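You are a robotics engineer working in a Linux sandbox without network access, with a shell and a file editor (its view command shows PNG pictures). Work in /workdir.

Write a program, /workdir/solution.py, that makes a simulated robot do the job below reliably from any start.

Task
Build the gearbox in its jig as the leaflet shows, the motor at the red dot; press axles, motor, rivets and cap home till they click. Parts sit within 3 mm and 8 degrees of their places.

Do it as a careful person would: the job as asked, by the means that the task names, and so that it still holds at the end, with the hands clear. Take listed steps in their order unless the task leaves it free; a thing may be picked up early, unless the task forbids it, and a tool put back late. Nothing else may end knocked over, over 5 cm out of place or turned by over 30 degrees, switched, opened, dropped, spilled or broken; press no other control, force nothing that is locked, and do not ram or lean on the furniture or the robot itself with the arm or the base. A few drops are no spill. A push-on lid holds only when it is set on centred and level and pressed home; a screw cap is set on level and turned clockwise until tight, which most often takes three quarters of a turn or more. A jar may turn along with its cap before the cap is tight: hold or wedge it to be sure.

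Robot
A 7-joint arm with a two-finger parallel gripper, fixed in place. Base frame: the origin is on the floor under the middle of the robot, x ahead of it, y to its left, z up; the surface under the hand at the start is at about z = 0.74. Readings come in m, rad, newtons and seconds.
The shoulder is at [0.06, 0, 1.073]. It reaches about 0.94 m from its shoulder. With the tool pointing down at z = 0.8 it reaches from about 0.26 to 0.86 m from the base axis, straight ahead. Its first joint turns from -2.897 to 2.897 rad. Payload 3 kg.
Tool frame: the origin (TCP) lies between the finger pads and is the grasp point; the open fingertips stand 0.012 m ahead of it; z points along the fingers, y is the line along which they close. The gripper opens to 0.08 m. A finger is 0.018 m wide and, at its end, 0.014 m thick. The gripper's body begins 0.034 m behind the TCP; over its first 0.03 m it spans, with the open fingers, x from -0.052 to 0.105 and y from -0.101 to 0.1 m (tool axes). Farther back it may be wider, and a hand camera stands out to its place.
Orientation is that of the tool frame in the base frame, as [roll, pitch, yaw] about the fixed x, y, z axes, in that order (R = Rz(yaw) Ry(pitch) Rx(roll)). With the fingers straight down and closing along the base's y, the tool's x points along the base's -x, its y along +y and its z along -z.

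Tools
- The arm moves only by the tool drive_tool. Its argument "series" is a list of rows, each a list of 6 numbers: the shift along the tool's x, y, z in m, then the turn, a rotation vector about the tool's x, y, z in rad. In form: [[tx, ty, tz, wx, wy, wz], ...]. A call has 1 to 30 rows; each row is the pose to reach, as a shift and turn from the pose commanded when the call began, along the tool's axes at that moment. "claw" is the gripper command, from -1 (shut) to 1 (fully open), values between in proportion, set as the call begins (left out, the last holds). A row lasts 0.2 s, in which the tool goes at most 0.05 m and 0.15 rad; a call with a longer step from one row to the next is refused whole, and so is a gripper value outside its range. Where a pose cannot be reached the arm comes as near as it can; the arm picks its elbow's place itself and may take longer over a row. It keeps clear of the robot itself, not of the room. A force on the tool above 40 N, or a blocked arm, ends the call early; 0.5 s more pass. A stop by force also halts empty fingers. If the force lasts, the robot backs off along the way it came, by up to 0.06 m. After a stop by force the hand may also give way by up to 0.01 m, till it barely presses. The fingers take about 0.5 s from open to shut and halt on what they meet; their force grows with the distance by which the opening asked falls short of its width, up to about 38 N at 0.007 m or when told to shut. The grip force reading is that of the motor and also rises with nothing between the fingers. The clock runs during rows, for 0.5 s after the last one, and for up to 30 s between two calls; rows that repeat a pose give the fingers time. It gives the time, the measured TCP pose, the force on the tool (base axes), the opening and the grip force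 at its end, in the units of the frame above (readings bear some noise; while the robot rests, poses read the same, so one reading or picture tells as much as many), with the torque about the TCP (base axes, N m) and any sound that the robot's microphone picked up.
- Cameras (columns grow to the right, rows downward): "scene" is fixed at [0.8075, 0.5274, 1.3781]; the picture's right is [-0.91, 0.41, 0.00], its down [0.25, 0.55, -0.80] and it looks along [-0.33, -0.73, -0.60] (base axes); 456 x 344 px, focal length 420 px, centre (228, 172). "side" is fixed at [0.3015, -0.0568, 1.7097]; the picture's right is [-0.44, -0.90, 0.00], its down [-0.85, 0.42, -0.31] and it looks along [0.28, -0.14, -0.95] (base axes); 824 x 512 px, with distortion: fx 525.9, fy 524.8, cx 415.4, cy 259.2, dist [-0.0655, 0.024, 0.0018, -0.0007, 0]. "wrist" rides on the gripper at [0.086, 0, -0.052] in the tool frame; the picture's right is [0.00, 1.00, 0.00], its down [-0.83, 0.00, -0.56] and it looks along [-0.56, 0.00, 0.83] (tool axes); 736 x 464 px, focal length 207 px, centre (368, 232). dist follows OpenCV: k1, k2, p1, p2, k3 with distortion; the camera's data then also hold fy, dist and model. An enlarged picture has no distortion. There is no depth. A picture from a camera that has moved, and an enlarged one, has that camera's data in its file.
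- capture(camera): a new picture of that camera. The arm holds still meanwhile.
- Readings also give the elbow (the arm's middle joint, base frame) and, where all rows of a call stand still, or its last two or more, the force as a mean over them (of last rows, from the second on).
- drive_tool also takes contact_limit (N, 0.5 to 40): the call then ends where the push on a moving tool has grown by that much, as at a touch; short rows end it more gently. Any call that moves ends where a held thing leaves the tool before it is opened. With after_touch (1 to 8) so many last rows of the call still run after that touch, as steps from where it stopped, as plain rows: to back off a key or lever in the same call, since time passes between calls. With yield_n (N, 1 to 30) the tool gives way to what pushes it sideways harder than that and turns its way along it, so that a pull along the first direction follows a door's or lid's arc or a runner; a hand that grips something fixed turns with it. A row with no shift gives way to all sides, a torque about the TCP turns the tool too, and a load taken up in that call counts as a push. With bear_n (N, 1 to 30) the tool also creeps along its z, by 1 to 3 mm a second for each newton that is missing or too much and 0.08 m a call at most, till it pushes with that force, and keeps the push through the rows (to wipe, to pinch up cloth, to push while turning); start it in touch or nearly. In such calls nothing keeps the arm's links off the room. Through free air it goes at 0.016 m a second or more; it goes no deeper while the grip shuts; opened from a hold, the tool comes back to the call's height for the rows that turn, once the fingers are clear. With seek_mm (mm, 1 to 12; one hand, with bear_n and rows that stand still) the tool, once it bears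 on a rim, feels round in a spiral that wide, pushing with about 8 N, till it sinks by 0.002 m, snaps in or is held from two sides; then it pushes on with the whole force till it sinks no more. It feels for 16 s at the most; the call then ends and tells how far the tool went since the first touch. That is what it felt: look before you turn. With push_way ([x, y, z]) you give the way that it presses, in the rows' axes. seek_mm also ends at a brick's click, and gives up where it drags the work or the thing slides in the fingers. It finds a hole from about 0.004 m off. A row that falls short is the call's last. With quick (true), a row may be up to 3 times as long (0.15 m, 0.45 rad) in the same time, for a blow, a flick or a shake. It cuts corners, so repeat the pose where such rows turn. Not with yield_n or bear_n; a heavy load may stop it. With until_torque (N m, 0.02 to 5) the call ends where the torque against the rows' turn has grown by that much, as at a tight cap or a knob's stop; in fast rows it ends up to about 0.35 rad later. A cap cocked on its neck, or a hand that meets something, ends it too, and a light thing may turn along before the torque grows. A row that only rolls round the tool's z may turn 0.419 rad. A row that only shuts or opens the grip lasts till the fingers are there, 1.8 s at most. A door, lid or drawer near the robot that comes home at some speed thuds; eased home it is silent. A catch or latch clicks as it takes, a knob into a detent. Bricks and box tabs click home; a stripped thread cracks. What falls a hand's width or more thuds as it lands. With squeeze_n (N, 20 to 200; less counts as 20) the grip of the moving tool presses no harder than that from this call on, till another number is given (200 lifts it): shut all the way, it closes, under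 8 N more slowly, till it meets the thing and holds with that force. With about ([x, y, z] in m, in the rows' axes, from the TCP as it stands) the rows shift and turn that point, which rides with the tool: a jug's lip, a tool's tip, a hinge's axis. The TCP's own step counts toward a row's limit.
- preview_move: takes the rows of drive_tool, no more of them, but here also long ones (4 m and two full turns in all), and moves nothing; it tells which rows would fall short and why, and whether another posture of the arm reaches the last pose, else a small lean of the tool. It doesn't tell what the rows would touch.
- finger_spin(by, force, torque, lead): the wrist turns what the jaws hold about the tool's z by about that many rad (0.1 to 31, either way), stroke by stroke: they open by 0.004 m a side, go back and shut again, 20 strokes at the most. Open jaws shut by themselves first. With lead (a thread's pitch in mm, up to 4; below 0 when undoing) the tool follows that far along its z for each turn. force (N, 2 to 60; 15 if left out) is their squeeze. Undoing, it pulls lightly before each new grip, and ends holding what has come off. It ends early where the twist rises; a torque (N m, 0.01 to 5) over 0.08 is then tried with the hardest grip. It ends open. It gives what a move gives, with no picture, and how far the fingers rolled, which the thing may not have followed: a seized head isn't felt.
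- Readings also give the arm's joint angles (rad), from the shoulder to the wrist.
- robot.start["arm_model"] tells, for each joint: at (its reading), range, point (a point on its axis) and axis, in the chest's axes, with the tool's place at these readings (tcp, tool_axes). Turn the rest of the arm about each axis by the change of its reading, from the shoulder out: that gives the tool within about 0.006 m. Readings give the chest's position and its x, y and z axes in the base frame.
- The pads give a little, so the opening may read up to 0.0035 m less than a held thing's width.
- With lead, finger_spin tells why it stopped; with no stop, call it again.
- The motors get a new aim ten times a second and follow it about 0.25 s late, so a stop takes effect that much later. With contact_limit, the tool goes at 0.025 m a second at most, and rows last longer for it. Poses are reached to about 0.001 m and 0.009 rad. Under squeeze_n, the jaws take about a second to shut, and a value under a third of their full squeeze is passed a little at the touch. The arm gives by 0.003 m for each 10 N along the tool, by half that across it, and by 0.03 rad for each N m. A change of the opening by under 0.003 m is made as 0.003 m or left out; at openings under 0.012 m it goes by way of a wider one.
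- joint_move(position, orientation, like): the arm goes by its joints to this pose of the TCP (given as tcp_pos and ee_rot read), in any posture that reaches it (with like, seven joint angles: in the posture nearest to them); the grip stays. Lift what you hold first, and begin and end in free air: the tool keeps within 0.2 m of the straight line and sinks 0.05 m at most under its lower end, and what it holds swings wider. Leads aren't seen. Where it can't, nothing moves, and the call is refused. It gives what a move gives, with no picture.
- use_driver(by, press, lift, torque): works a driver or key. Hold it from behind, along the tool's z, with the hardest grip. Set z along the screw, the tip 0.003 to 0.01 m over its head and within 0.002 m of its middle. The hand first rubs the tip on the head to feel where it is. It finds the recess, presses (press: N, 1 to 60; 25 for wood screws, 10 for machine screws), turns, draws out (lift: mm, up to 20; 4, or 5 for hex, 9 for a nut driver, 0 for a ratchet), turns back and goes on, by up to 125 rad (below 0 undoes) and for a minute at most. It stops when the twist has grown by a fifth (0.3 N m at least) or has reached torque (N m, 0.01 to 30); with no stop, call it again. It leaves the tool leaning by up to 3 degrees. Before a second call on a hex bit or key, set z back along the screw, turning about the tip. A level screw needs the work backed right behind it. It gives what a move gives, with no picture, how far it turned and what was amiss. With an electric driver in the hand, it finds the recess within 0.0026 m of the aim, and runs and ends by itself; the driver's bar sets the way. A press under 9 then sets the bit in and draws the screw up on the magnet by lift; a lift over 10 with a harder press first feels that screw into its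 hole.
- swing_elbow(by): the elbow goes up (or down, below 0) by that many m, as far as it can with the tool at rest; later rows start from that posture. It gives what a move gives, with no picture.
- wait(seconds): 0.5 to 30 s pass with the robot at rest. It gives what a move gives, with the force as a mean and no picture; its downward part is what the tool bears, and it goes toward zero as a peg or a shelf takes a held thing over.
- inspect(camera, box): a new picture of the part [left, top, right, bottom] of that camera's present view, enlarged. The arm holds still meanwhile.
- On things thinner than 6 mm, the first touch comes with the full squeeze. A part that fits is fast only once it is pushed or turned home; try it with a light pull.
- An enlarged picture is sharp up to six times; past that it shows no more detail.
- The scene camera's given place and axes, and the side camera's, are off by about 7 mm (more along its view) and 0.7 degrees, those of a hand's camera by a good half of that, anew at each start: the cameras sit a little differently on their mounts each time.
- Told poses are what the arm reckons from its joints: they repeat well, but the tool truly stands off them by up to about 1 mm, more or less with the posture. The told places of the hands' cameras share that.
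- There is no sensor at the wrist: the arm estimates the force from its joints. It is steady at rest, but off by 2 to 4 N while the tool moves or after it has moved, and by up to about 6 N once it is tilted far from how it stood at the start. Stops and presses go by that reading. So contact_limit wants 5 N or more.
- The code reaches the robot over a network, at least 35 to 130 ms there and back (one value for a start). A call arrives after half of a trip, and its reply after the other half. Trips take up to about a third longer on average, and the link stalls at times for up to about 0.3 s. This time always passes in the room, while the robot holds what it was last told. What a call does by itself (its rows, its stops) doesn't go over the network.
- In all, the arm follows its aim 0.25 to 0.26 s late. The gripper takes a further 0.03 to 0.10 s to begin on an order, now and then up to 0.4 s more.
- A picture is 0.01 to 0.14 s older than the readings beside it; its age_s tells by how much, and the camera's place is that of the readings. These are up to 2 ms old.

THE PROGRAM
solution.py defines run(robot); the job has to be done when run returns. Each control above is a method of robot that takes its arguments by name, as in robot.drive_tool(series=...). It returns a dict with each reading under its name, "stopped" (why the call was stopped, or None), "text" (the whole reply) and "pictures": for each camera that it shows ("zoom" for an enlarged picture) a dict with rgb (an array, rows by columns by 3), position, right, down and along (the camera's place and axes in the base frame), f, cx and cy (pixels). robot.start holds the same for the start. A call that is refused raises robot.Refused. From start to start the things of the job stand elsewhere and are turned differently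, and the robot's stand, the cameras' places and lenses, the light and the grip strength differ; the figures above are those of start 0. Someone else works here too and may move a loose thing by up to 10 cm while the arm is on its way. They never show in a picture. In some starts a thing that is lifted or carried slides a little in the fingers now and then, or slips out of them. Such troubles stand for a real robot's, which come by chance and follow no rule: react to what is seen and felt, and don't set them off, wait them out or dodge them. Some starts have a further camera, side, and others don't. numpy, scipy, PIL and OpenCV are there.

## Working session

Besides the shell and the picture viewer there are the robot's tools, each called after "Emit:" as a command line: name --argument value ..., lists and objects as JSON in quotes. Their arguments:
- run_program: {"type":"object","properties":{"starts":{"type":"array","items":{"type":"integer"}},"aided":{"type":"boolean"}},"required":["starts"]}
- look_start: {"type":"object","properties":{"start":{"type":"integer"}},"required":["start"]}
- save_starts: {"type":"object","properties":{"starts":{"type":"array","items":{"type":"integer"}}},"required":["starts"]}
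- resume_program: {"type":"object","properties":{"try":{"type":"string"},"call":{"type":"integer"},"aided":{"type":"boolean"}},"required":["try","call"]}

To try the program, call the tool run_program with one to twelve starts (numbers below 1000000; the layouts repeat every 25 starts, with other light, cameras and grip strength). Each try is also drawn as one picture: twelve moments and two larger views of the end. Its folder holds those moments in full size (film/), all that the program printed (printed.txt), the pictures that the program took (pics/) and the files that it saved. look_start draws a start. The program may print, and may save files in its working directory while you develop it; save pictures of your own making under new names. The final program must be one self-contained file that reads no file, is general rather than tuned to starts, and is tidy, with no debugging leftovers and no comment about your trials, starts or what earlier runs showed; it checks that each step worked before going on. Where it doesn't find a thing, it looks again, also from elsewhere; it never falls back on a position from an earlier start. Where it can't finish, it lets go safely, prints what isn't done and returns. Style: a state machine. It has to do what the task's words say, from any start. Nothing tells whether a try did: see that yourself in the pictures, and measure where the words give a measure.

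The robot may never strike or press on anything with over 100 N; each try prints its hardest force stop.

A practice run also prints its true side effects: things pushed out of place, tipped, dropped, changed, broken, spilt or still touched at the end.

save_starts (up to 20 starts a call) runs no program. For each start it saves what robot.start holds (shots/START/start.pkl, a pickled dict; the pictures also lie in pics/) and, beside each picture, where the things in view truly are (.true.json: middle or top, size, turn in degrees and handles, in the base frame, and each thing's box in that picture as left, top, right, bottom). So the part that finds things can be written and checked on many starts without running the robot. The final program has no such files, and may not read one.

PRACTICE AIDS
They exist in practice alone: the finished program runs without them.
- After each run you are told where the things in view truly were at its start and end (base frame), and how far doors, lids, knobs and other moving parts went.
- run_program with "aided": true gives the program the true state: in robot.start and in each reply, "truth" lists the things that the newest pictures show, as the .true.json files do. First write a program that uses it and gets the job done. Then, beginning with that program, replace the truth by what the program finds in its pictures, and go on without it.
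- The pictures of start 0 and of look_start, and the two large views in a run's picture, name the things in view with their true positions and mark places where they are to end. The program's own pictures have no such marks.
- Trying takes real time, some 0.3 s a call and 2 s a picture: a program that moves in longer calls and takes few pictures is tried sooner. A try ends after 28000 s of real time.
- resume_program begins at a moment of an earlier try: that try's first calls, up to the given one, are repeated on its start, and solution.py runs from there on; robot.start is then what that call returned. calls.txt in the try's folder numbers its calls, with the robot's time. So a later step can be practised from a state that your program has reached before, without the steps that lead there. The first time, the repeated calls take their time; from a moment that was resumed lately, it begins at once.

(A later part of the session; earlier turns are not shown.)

```bash
cd /workdir && ls && ls src dev | head -150 && wc -l src/* && cat src/j_job.py
```

```text
build.py
dev
m.png
m1.png
m2.png
mont.py
pics
runs
shots
solution.py
src
start0
summ.py
dev:
__pycache__
an.py
cl.py
dims.py
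dl.py
e1.py
e2.py
ed.py
exp.py
fix0.pkl
fix100.pkl
fv.py
harness.py
mt.py
off.py
pv.py
rp.py
sol.py
t10.py
t11.py
t12.py
t13.py
t14.py
t15.py
t16.py
t2.py
t20.py
t21.py
t22.py
t23.py
t24.py
t25.py
t26.py
t27.py
t28.py
t29.py
t3.py
t30.py
t31.py
t32.py
t33.py
t34.py
t35.py
t36.py
t4.py
t40.py
t41.py
t42.py
t43.py
t44.py
t45.py
t46.py
t47.py
t48.py
t49.py
t5.py
t50.py
t51.py
t52.py
t53.py
t6.py
t7.py
t8.py
t9.py
t_ik.py
t_motor.py
tr.sh
truth.py
v1.py
x1.py
x2.py
x3.py

src:
a_head.py
b_shape.py
c_models.py
d_view.py
e_arm.py
f_plan.py
g_eyes.py
h_find.py
i_bench.py
j_job.py
   106 src/a_head.py
   147 src/b_shape.py
   175 src/c_models.py
   206 src/d_view.py
   208 src/e_arm.py
   279 src/f_plan.py
   103 src/g_eyes.py
   307 src/h_find.py
   244 src/i_bench.py
   573 src/j_job.py
  2348 total


# ---------------------------------------------------------------- the job

class State(Enum):
    SURVEY = auto()
    SEARCH = auto()
    CHOOSE = auto()
    VERIFY = auto()
    LOCATE = auto()
    PLAN = auto()
    PICK = auto()
    RAKE = auto()
    CARRY = auto()
    ALIGN = auto()
    INSERT = auto()
    PRESS = auto()
    WITHDRAW = auto()
    RELEASE = auto()
    CHECK = auto()
    FINISH = auto()
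    DONE = auto()


STATIONS = ((-280, -400), (-280, -250), (-280, -100), (-100, -100), (80, -100), (80, -250), (-100, -250),
            (80, -400), (-100, -400))
# Where a part that has met a rim is tried next, in mm toward the camera and across.
RETRIES = ((0, 0), (0, 0), (0.8, 0), (-0.8, 0), (0, 0.8), (0, -0.8), (1.6, 0), (-1.6, 0),
           (1, 1.2), (-1, -1.2), (1, -1.2), (-1, 1.2))
SURE = 0.5              # a part that scores less from afar may be something else
MOST_LOOKS = 24         # for one step of the leaflet
MOST_SEARCHES = 6


class Job:
    """The state machine. Each state is the method of its name and returns the state that follows."""

    def __init__(self, robot):
        self.robot = robot
        self.arm = Arm(robot)
        self.eyes = Eyes(robot, self.arm)
        self.bench = None
        self.first_views = []   # of the whole field
        self.views = []         # the latest such
        self.doubted = []       # kinds and places at which a part was not found or could not be taken
        self.mislaid = set()    # the kinds of which a part has been dropped or has gone from its place
        self.step = None
        self.part = None        # the part that is being worked on
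        self.aside = False      # whether that part is only in the way
        self.guided = False     # whether it stands in its guide, short of its seat
        self.move = None
        self.held = None        # the part's pose in the tool while it is held
        self.grip = 0.0         # the opening on it
        self.shift = np.zeros(3)    # of this try from where the goal was measured
        self.error = np.eye(4)  # what makes told poses true at the goal
        self.begin_step(STEPS[0])

    def run(self):
        state = State.SURVEY
        while state is not State.DONE:
            state = self.enter(state)

    def enter(self, state):
        return getattr(self, state.name.lower())()

    def begin_step(self, step):
        self.step = step
        self.tries = Counter()
        self.looked_from = []
        self.arm.clicked = False

    # ------------------------------------------------------------ moving and looking

    def travel(self, T, gap=None, again=True):
        """Goes up, over and down to a pose by the shortest way that has room. Tells whether it arrived."""
        arm, bench = self.arm, self.bench
        if arm.contorted:
            self.straighten()
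        relief = bench.overview(self.part if self.held is not None else None)
        load = [BODY, finger_points(0, max(arm.gap, gap or 0) / MM)]
        if self.held is not None:
            load.append(apply(self.held, self.part.kind.shape.corners))
        load = np.vstack(load)

        def routes():
            if min(arm.aim[2, 3], T[2, 3]) > bench.floor + 0.065:
                yield [T]
            for hubs, height in itertools.product(((), (0,), (1,), (0, 1)), (0.09, 0.13, 0.2, 0.28)):
                ends = [moved(P, EZ * max(0.0, bench.floor + height - P[2, 3])) for P in (arm.aim, T)]
                middle = [pose(bench.free_spot() + EZ * height, ends[i][:3, :3]) for i in hubs]
                yield [ends[0], *middle, ends[1], T]

        best = (np.inf,)
        for route in routes():
            poses = np.array(arm.path(route, 0.015))
            tight, wide = relief.room(carried(poses, load))
            risk = 8 * (wide < 8 * MM).sum() + 200 * (tight < 0).sum() + 200 * (arm.joints.solve(poses)[1] < 0.03).sum()
            best = min(best, (risk + len(poses), route), key=first)
            if risk == 0:
                break
        stopped = arm.move(*best[1], rest=2, gap=gap)
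        if stopped and again:
            self.straighten()
            return self.travel(T, gap, False)
        if stopped:
            bench.failed.append(T)
        return not stopped

    def straighten(self):
        """Takes the arm back to its usual posture, high above the middle of the field."""
        arm, bench = self.arm, self.bench
        bearing = arm.joints.bearing(at(bench.board.pose, -100, -200))
        hub = (arm.joints.shoulder + 0.55 * direction(bearing)) * (1, 1, 0) + (bench.floor + 0.22) * EZ
        risen = nudged(arm.aim, np.r_[0, 0, max(bench.floor + 0.17 - arm.aim[2, 3], 0.03), arm.wrist_bend])
        arm.move(risen, speed=0.02)
        arm.move(pose(hub, arm.aim[:3, :3]))
        arm.unwind(pose(hub, tool_axes(bearing)))

    def rise(self, height):
        return self.arm.move(moved(self.arm.aim, EZ * height), speed=0.012, rest=1)

    def photo(self, points, margin):
        return self.bench.clutter.mark(self.eyes.look(points, margin))

    def scan(self, board, round_):
        """Pictures of the whole field; each round takes them from other places."""
        dx, dy, yaw = ((0, 0, 0), (-60, 50, 25), (-30, -30, -25))[round_ % 3]
        R = tool_axes(heading(board) + (90 + yaw) * DEG)
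        views = []
        for i, (x, y) in enumerate(STATIONS):
            place = at(board, x + dx, y + dy, 200) - R[:, 0] * 0.087
            excess = distance(place[:2], self.arm.joints.shoulder[:2]) - 0.76
            T = pose(place - max(excess, 0.0) * direction(self.arm.joints.bearing(place)), R)
            if self.bench:
                self.travel(T if yaw else self.first_views[i].tool)
            else:
                self.arm.move(T, rest=2)
            views.append(self.eyes.look_down())
        return views

    def take_stock(self, views, levels):
        """Finds the loose parts and the clutter in pictures of the whole field. What is new in them counts most."""
        bench, board = self.bench, self.bench.board.pose
        self.views = views
        bench.loose = [part for part in bench.loose if part.score > SURE]
        missing = bench.missing()
        for kind in filter(missing.get, (CASE, PLATE)):
            met, T = spot_slab(kind, views, board, bench.things())
            if met > 0.35:
                bench.loose.append(Thing(kind, T))
        if len(bench.fixtures) < 3:
            bench.fixtures += [Thing(REST, flat_pose(*part.pose[:2, 3], bench.floor, heading(part.pose)))
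                               for part in bench.loose if part.kind is PLATE]
        stale = [view is not old and distance(view.eye, old.eye) < 25 * MM and view.unchanged(old, bench.floor + 8 * MM)
                 for view, old in zip(views, self.first_views)]
        for least, kinds in ((80, (OUTPUT, GEAR, ROLLER)), (36, (CAP, *SLEEVES, MOTOR)), (26, (RIVET, AXLE))):
            bench.clutter = Clutter(views, board, bench.things(), least)
            for kind in filter(missing.get, kinds):
                for view, same in zip(views, stale):
                    bench.clutter.mark(view).weight *= 1 - 0.75 * same * (kind in self.mislaid)
                doubted = [place for other, place in self.doubted if other is kind]
                parts = find_parts(kind, missing[kind], views, board, bench.things(), levels, doubted)
                parts = [part for part in parts if bench.carries(part, 10 * MM)]
                bench.loose += parts[:missing[kind]]
                bench.spares[kind] = parts[missing[kind]:][:3]
        bench.clutter = Clutter(views, board, bench.things(), 16)

    def measure(self):
        """Looks at the part from two sides and corrects its pose. Tells whether it is there."""
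        bench, part = self.bench, self.part
        views = []
        for T in sorted(bench.look_poses(part, self.eyes, self.looked_from), key=lambda T: distance(T, self.arm.aim)):
            self.travel(T)
            views.append(self.photo(part.middle, 1.3 * part.kind.radius + 0.01))
        if not views:
            return False
        if bench.built and bench.on_jig(part):
            error, _ = bench.register(views, bench.jig)
            for view in views:
                view.pose = error @ view.pose
        if part.kind.length:
            solids = [thing.solid for thing in bench.things(part)]
            T, _ = fit_pose(views, part.kind, part.pose, (5, 5, 3, 1, 1, 4), (4, 2.5, 1.5), solids)
            T, score = fit_pose(views, part.kind, T, (2, 2, 2, 3, 3, 2), (1.5, 1, 0.6, 0.4, 0.25), solids)
        else:
            score, T = identify(part.kind, part.middle, views, bench.things(part), bench.floor, part.pose)
        found = Thing(part.kind, T, score)
        if score < self.least_score(found) or not bench.carries(found, 4 * MM, part):
            self.looked_from += [view.eye for view in views]
            return False
        part.pose, part.score = moved(T, EZ * max(bench.floor - np.vstack(found.blocks)[:, 2].min(), 0.0)), 1.0
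        return True

    def least_score(self, found):
        """How well the part must match to be believed: less where it is known to be, more where edges mimic it."""
        if found.kind is AXLE and self.bench.clutter.near(found.middle):
            return 0.65
        if self.part.score == 1 and distance(found.middle, self.part.middle) < 4 * MM:
            return 0.33
        return (0.42 if found.kind.glint else 0.5) - 0.03 * max(self.tries["search"] - 3, 0)

    def give_up_place(self):
        """Forgets where the part was thought to be. Tells whether the latest search has another place for it."""
        bench, part = self.bench, self.part
        self.doubted.append((part.kind, part.middle))
        bench.loose.remove(part)
        if not bench.spares.get(part.kind):
            return False
        bench.loose.append(bench.spares[part.kind].pop(0))
        bench.clutter = Clutter(self.views, bench.board.pose, bench.things(), 16)
        return True

    def close_up(self, fixture, points):
        """A close picture of some points on the jig or the board; also measures the error of told poses there."""
        views = [self.photo(np.vstack(fixture.blocks), 3 * MM), self.photo(points, 8 * MM)]
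        self.error, _ = self.bench.register(views, fixture)
        return views[1]

    def find_in_hand(self, view):
        """Measures how the part sits between the fingers; it may have slid down in them, or swung about them."""
        kind, T, axes = self.part.kind, view.tool @ self.held, frame_along(-EZ, view.tool[:3, 0])
        found = fit_pose([view], kind, T, (0.4, 0.3, 0.8, 0.5, 1, 0.5), (1.2, 0.8, 0.5, 0.35, 0.25, 0.15), axes=axes)
        pads, loose = pose(at(view.tool, z=6)), (0.6, 0.3, 1.5, 0.7, 4, 0.7)
        swings = (0, 8, -8, 16, -16, 24, -24, 32, -32) if found[1] < 0.7 else (0,)
        starts = [moved(pads @ pose(R=rot(axes[:, 1] * swing * DEG)) @ inv(pads) @ T, -EZ * depth * MM)
                  for swing in swings for depth in (0, 2.5, 5, 8)]
        plain = replace(kind, toothed=None, pitch=0)
        rough = sorted((fit_pose([view], plain, start, loose, (1.2, 0.8, 0.5), axes=axes) for start in starts), key=second)
        slid = max((fit_pose([view], kind, start, loose, (0.6, 0.35, 0.25, 0.15), axes=axes) for start, _ in rough[-3:]), key=second)
        T, met = slid if slid[1] > found[1] + 0.08 else found
        if met > 0.3:
            self.held = inv(view.tool) @ T

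    def in_hand(self):
        """The present hold, as the only way to take the part."""
        self.part.pose = self.arm.aim @ self.held
        return [[Grasp(0.0, self.arm.aim, self.part.pose, self.move.width)]]

    def lower(self, tool, enough):
        """Lowers the tool to a pose, or to so far above it, easing the part past a rim. Tells whether it got there."""
        arm = self.arm
        for _ in range(4):
            arm.creep(tool, 7, 1.2 * MM)
            short = arm.pose[2, 3] - tool[2, 3]
            if short < enough:
                return True
            if self.lost() or arm.press(9, min(short, 2.5 * MM)) < min(short - 0.7 * MM, 1.5 * MM):
                break
        return False

    def set_down(self):
        """Lowers what is held onto a free spot till it touches, and lets go."""
        arm = self.arm
        spot = pose(self.bench.free_spot(self.part), tool_axes(yaw_and_lean(arm.aim)[0]))
        self.travel(moved(spot, 0.07 * EZ))
        arm.creep(moved(arm.aim, EZ * (spot[2, 3] + 13 * MM - arm.aim[2, 3])), 7, 1.5 * MM)
        arm.grip(self.grip + OPENING * MM)
        self.held = None
        self.rise(50 * MM)

    def offset_from_seat(self):
        """The part's distance from its seat sideways and upward (mm), and its turn from it (degrees)."""
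        kind, seat = self.part.kind, self.bench.seat(self.step)
        shift = (self.part.middle - at(seat, z=kind.height / 2)) / MM
        turn = min(angle_between(T[:3, 2], self.part.pose[:3, 2]) if kind.round else
                   np.linalg.norm(rotvec(inv(T) @ self.part.pose)) for T in alike_poses(kind, seat, 1))
        return math.hypot(*shift[:2]), shift[2], turn / DEG

    def judge(self):
        """Decides from the part's measured pose what it needs next."""
        self.guided = False
        if self.aside or self.part.kind is not self.step.kind:
            return State.PLAN
        across, above, turn = self.offset_from_seat()
        if across > 2.5 or turn > 10 or above > self.step.entry - 0.5:
            return State.PLAN
        fast = self.arm.clicked or not self.step.clicks or self.tries["press"] >= 2
        if fast and above < (2.0 if self.arm.clicked else 1.3) and turn < 5:
            self.part.pose = self.bench.seat(self.step)
            self.bench.loose.remove(self.part)
            self.bench.built[self.step] = self.part
            return State.CHOOSE
        self.guided = self.tries["home"] < 2 * self.tries["seat"] + 1
        return State.PLAN

    def lost(self):
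        return self.arm.gap < max(0.7 * MM, self.grip - 3 * MM)

    # ------------------------------------------------------------ the states

    def survey(self):
        """Finds the bench and how the camera sits on the hand, then every part."""
        arm, eyes = self.arm, self.eyes
        views = [View(picture) for picture in self.robot.start["pictures"].values()]
        for turn in (0, -50, 100, -150, 200):
            if turn:
                centre = pose(arm.joints.shoulder)
                arm.move(centre @ flat_pose(0, 0, 0, turn * DEG) @ inv(centre) @ arm.aim, rest=1)
                views = [View(self.robot.capture(camera=name)["pictures"][name]) for name in ("wrist", "scene")]
            score, rough = max((spot_board([view], flat_pose(0, 0, TABLE, 0), (-1000, 1000), (-1000, 1000), 10, 5)
                                for view in views), key=first)
            if score > 1.1:
                break
        else:
            return State.FINISH
        views = self.scan(rough, self.tries["survey"])
        fingers = []
        for gap in (0.016, 0.07):
            arm.move(pose(at(rough, -150, -330, 90), arm.aim[:3, :3]), gap=gap, rest=3)
            fingers.append(eyes.look_at_fingers())
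        eyes.fit_place(fingers)
        for view in views:
            eyes.correct(view)
        _, rough = spot_board(views, rough, (-260, 260), (-200, 200), 3, 2)
        board = Thing(BOARD, fit_pose(views, BOARD, rough, (5, 5, 3, 0.01, 0.01, 2), (4, 2.5, 1.5))[0])
        met = eyes.fit_turn(views, [board], (2, 1.2, 0.8, 0.5))
        eyes.balance(views, board)
        jig_met, T = spot_slab(JIG, views, board.pose, [board])
        if min(met, jig_met) < 0.45:
            self.tries["survey"] += 1
            return State.SURVEY if self.tries["survey"] < 3 else State.FINISH
        jig = Thing(JIG, T)
        eyes.fit_place(fingers)
        eyes.fit_turn(views, [board, jig], (1, 0.6, 0.4, 0.3))
        self.bench = Bench(arm.joints, board, jig)
        self.bench.loose = [Thing(AXLE, board.pose @ pose(np.r_[place, HOLDERS[AXLE][1]] * MM)) for place in AXLE_CUPS]
        self.first_views = views
        self.take_stock(views, (5, 11, 17, 25))
        return State.CHOOSE

    def search(self):
        """Looks over the whole field again."""
        self.tries["search"] += 1
        if self.tries["search"] > MOST_SEARCHES:
            return State.FINISH
        self.take_stock(self.scan(self.bench.board.pose, self.tries["search"] - 1), (2, 7, 12, 18, 25, 33, 41, 50))
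        return State.CHOOSE

    def choose(self):
        """Takes the next part of the leaflet in turn, after whatever else lies on the jig.

        Before the first step it makes sure of every part, so that none is an unknown obstacle.
        """
        bench = self.bench
        step = next((step for step in STEPS if step not in bench.built), None)
        if step is None:
            return State.FINISH
        if step is not self.step:
            self.begin_step(step)
        unsure = [part for part in bench.loose if part.score < SURE and not bench.built]
        in_the_way = [part for part in bench.loose if part.kind is not step.kind and bench.on_jig(part)
                      and not (bench.built and self.tries[part] >= 2)]
        parts = [part for part in bench.loose if part.kind is step.kind]
        self.aside = bool(in_the_way)
        if unsure:
            self.part = min(unsure, key=lambda part: distance(part.middle, self.arm.aim[:3, 3]))
            return State.VERIFY
        if not bench.built and len(bench.loose) < len(STEPS) and self.tries["search"] < 2:
            return State.SEARCH
        if in_the_way:
            self.part = min(in_the_way, key=lambda part: self.tries[part] - part.middle[2])
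        elif parts:
            self.part = min(parts, key=lambda part: self.tries[part] + distance(part.middle, bench.seat(step)[:3, 3]))
        return State.LOCATE if in_the_way or parts else State.SEARCH

    def verify(self):
        """Looks closely at what may or may not be a part."""
        if not self.measure():
            self.give_up_place()
        return State.CHOOSE

    def locate(self):
        """Measures the part's pose before it is taken."""
        self.tries["look"] += 1
        if self.tries["look"] > MOST_LOOKS:
            return State.FINISH
        if self.tries[self.part] < 4 and self.measure():
            return self.judge()
        if self.part.score > SURE:
            self.mislaid.add(self.part.kind)
        return State.CHOOSE if self.give_up_place() else State.SEARCH

    def plan(self):
        """Chooses a grasp and where to bring the part with it."""
        bench, part = self.bench, self.part
        self.move = self.guided and bench.plan_push(part, self.step) or \
            bench.plan(part, None if self.aside else self.step, self.tries)
        if self.move:
            return State.PICK
        self.tries[part] += 1
        near = [other for other in bench.loose if other is not part and self.tries[other] < self.tries[part]
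                and distance(other.middle, part.middle) < other.kind.radius + part.kind.radius + 0.03]
        if not near:
            return State.CHOOSE
        self.part, self.aside = min(near, key=lambda other: distance(other.middle, part.middle)), True
        return State.LOCATE

    def pick(self):
        """Checks the part's place from just above it, goes down gently and takes it."""
        arm, part, move = self.arm, self.part, self.move
        kind = part.kind
        clear = max(25 * MM, apply(move.part, kind.shape.corners)[:, 2].max() + 25 * MM - move.tool[2, 3])
        if not self.travel(moved(move.tool, EZ * clear), (move.width + OPENING) * MM):
            self.tries[part] += 1
            return State.LOCATE
        view = self.photo(apply(move.part, kind.shape.corners), 5 * MM)
        T, met = fit_pose([view], kind, move.part, (1.2, 1.2, 0.4, 0.3, 0.3, 1), (2, 1.2, 0.8, 0.5, 0.35, 0.25),
                          [thing.solid for thing in self.bench.things(part)])
        if met < 0.3 or distance(T[:3, 3], move.part[:3, 3]) > 5.5 * MM:
            self.tries[part] += 1
            return State.LOCATE
        tool = T @ inv(move.part) @ move.tool
        arm.move(moved(tool, EZ * (clear - 10 * MM)), speed=0.01)
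        if arm.creep(tool, step=2 * MM) and arm.pose[2, 3] - tool[2, 3] > 1.5 * MM:
            self.rise(clear)
            self.tries[part] += 1
            self.bench.failed.append(tool)
            return State.LOCATE
        if not move.goal:
            return State.RAKE
        if lies_thin(kind, T):
            arm.press(6, 2.5 * MM)
        arm.grip(0.0)
        self.bench.spares.clear()
        self.held = moved(inv(tool) @ T, (inv(arm.pose) @ tool)[:3, 3] * (1, 0, 1))
        self.grip = arm.gap
        if self.lost() or not move.rough and abs(arm.gap / MM - move.width + 0.7) > 2.5:
            self.tries[part] += 1
            self.held = None
            arm.grip((move.width + OPENING) * MM)
            self.rise(clear)
            return State.LOCATE
        self.tries[move.goal.name] += 1
        self.tries["insert"] = 0
        self.error = np.eye(4)
        if move.goal.name == "home":
            move.spot = moved(arm.aim @ self.held, EZ * (move.spot[2, 3] - T[2, 3]))
            return State.INSERT
        self.rise(35 * MM)
        return State.CARRY

    def rake(self):
        """Draws a part that the hand has no room to take out of its corner."""
        start = self.arm.aim
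        self.arm.creep(moved(start, self.move.spot[:3, 3] - self.move.part[:3, 3]), step=2.5 * MM)
        self.part.pose = moved(self.part.pose, (self.arm.aim - start)[:3, 3] * (1, 1, 0))
        self.rise(40 * MM)
        return State.LOCATE

    def above_goal(self, height):
        """The tool's pose with the part so far above where it begins to be guided."""
        goal, spot = self.move.goal, self.move.spot
        top = max(goal.seat[2, 3] + goal.entry - spot[2, 3], 0.0) if goal.entry else 0.0
        return inv(self.error) @ moved(spot, EZ * (top + height)) @ inv(self.held)

    def dropped(self):
        self.held = None
        self.mislaid.add(self.part.kind)
        self.bench.loose.remove(self.part)
        self.rise(30 * MM)
        return State.SEARCH

    def carry(self):
        """Brings the part above its goal."""
        arrived = not self.lost() and self.travel(self.above_goal(10 * MM))
        if self.lost():
            return self.dropped()
        if not arrived:
            return State.WITHDRAW
        return State.ALIGN if self.move.goal.entry else State.INSERT

    def align(self):
        """Measures the part in the hand and the goal under it, and brings the one over the other."""
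        arm, bench, part, goal = self.arm, self.bench, self.part, self.move.goal
        before = self.held
        part.pose = arm.pose @ before
        points = np.vstack([*part.blocks, moved(goal.seat, EZ * goal.entry)[:3, 3]])
        self.find_in_hand(self.close_up(bench.jig if goal.name == "seat" else bench.board, points))
        if np.linalg.norm(rotvec(self.held @ inv(before))) > 4 * DEG:
            self.tries["insert"] += 1
            move = self.tries["insert"] < len(RETRIES) and bench.plan_onward(part, self.in_hand(), goal)
            self.move = move or self.move
            return State.CARRY if move else State.WITHDRAW
        toward, across = RETRIES[self.tries["insert"]]
        self.shift = frame_along(-EZ, arm.aim[:3, 0]) @ (toward, across, 0) * MM
        arm.move(moved(self.above_goal(3 * MM), self.shift), speed=0.004, rest=1)
        return State.INSERT

    def insert(self):
        """Lowers the part gently into its goal."""
        arm, move, goal = self.arm, self.move, self.move.goal
        tool = inv(self.error) @ move.spot @ inv(self.held)
        lift = move.spot[2, 3] - goal.seat[2, 3]
        clicks = goal.name in ("seat", "home") and self.step.clicks
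        arm.clicked = arm.popped = False
        if not goal.entry:
            arm.creep(tool, 7, 1.2 * MM)
            return State.RELEASE
        tool = moved(tool, self.shift * (goal.name != "home"))
        arrived = self.lower(tool, max(goal.entry - lift - 3 * MM if clicks else 0.0, 1.2 * MM))
        if self.lost():
            return self.dropped()
        if goal.name == "home" or arrived:
            upright = tilt_of(tool @ UPSIDE_DOWN) < 15 * DEG and lift < 0.5 * MM
            return State.PRESS if clicks and (upright or goal.name == "home") else State.RELEASE
        self.tries["insert"] += 1
        arm.move(moved(arm.aim, EZ * max(self.above_goal(4 * MM)[2, 3] - arm.aim[2, 3], 3 * MM)), speed=0.004, rest=2)
        return State.ALIGN if self.tries["insert"] < len(RETRIES) else State.WITHDRAW

    def press(self):
        """Presses the held part home till it clicks."""
        self.tries["press"] += 1
        tool = inv(self.error) @ self.move.spot @ inv(self.held)
        self.arm.press(32, self.arm.pose[2, 3] - tool[2, 3] + 3 * MM)
        return State.RELEASE

    def withdraw(self):
        """Takes a part that will not go in to a free spot, to begin with it anew."""
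        self.tries["withdraw"] += 1
        self.rise(20 * MM)
        ways = self.in_hand()
        self.move = self.bench.plan_onward(self.part, ways, self.bench.aside_goal(self.part))
        self.error = np.eye(4)
        return State.CARRY if self.move and self.tries["withdraw"] < MOST_LOOKS else State.FINISH

    def release(self):
        """Opens a little and backs off upward."""
        arm, bench, part, goal = self.arm, self.bench, self.part, self.move.goal
        part.pose = self.error @ arm.pose @ self.held
        arm.grip(self.move.width * MM + (OPENING - 2) * MM)
        self.held = None
        self.rise(max(25 * MM, np.vstack(part.blocks)[:, 2].max() + 25 * MM - arm.aim[2, 3]))
        if goal.name not in ("seat", "home"):
            if goal.entry:
                part.pose = moved(part.pose, goal.seat[:3, 3] - self.move.spot[:3, 3])
            return State.CHOOSE if self.aside else State.LOCATE
        return State.CHECK

    def check(self):
        """Looks whether the part sits where the leaflet shows it, and heeds a snap that was heard to come undone."""
        bench, part, step = self.bench, self.part, self.step
        kind, seat = part.kind, bench.seat(step)
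        above = np.clip(self.offset_from_seat()[1], 0, step.entry) * MM
        view = self.close_up(bench.jig, np.vstack([apply(seat, kind.shape.corners), part.middle]))
        view.pose = self.error @ view.pose
        solids = [thing.solid for thing in bench.things(part)]
        spread = (0.6, 0.6, 1, 0.5, 0.5, 0.5) if kind.length else (0.2, 0.2, 1.5, 1, 1, 1)
        T, met = max((fit_pose([view], kind, moved(seat, EZ * lift), spread, (1, 0.6, 0.4, 0.25), solids)
                      for lift in np.arange(0, above + 1.5 * MM, 2.5 * MM)), key=second)
        if met > 0.4:
            part.pose = T
        following = self.judge() if met > 0.6 else State.LOCATE
        if self.arm.popped:
            self.arm.popped = False
            for other in [other for other in bench.built if other.kind is AXLE]:
                if kind is PLATE or abs(other.seat[0] - step.seat[0]) < (24 if kind is MOTOR else 1):
                    bench.undo(other)
                    following = State.CHOOSE
        return following

    def finish(self):
        """Takes the hand clear and tells what is not done."""
        left = [step.kind.name for step in STEPS if not self.bench or step not in self.bench.built]
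        if self.held is not None:
            self.set_down()
        if self.bench:
            self.travel(pose(self.bench.free_spot() + 0.22 * EZ, tool_axes(yaw_and_lean(self.arm.aim)[0])))
        print("Not built in: " + ", ".join(left) if left else "The gearbox is built.")
        return State.DONE


def run(robot):
    Job(robot).run()
```

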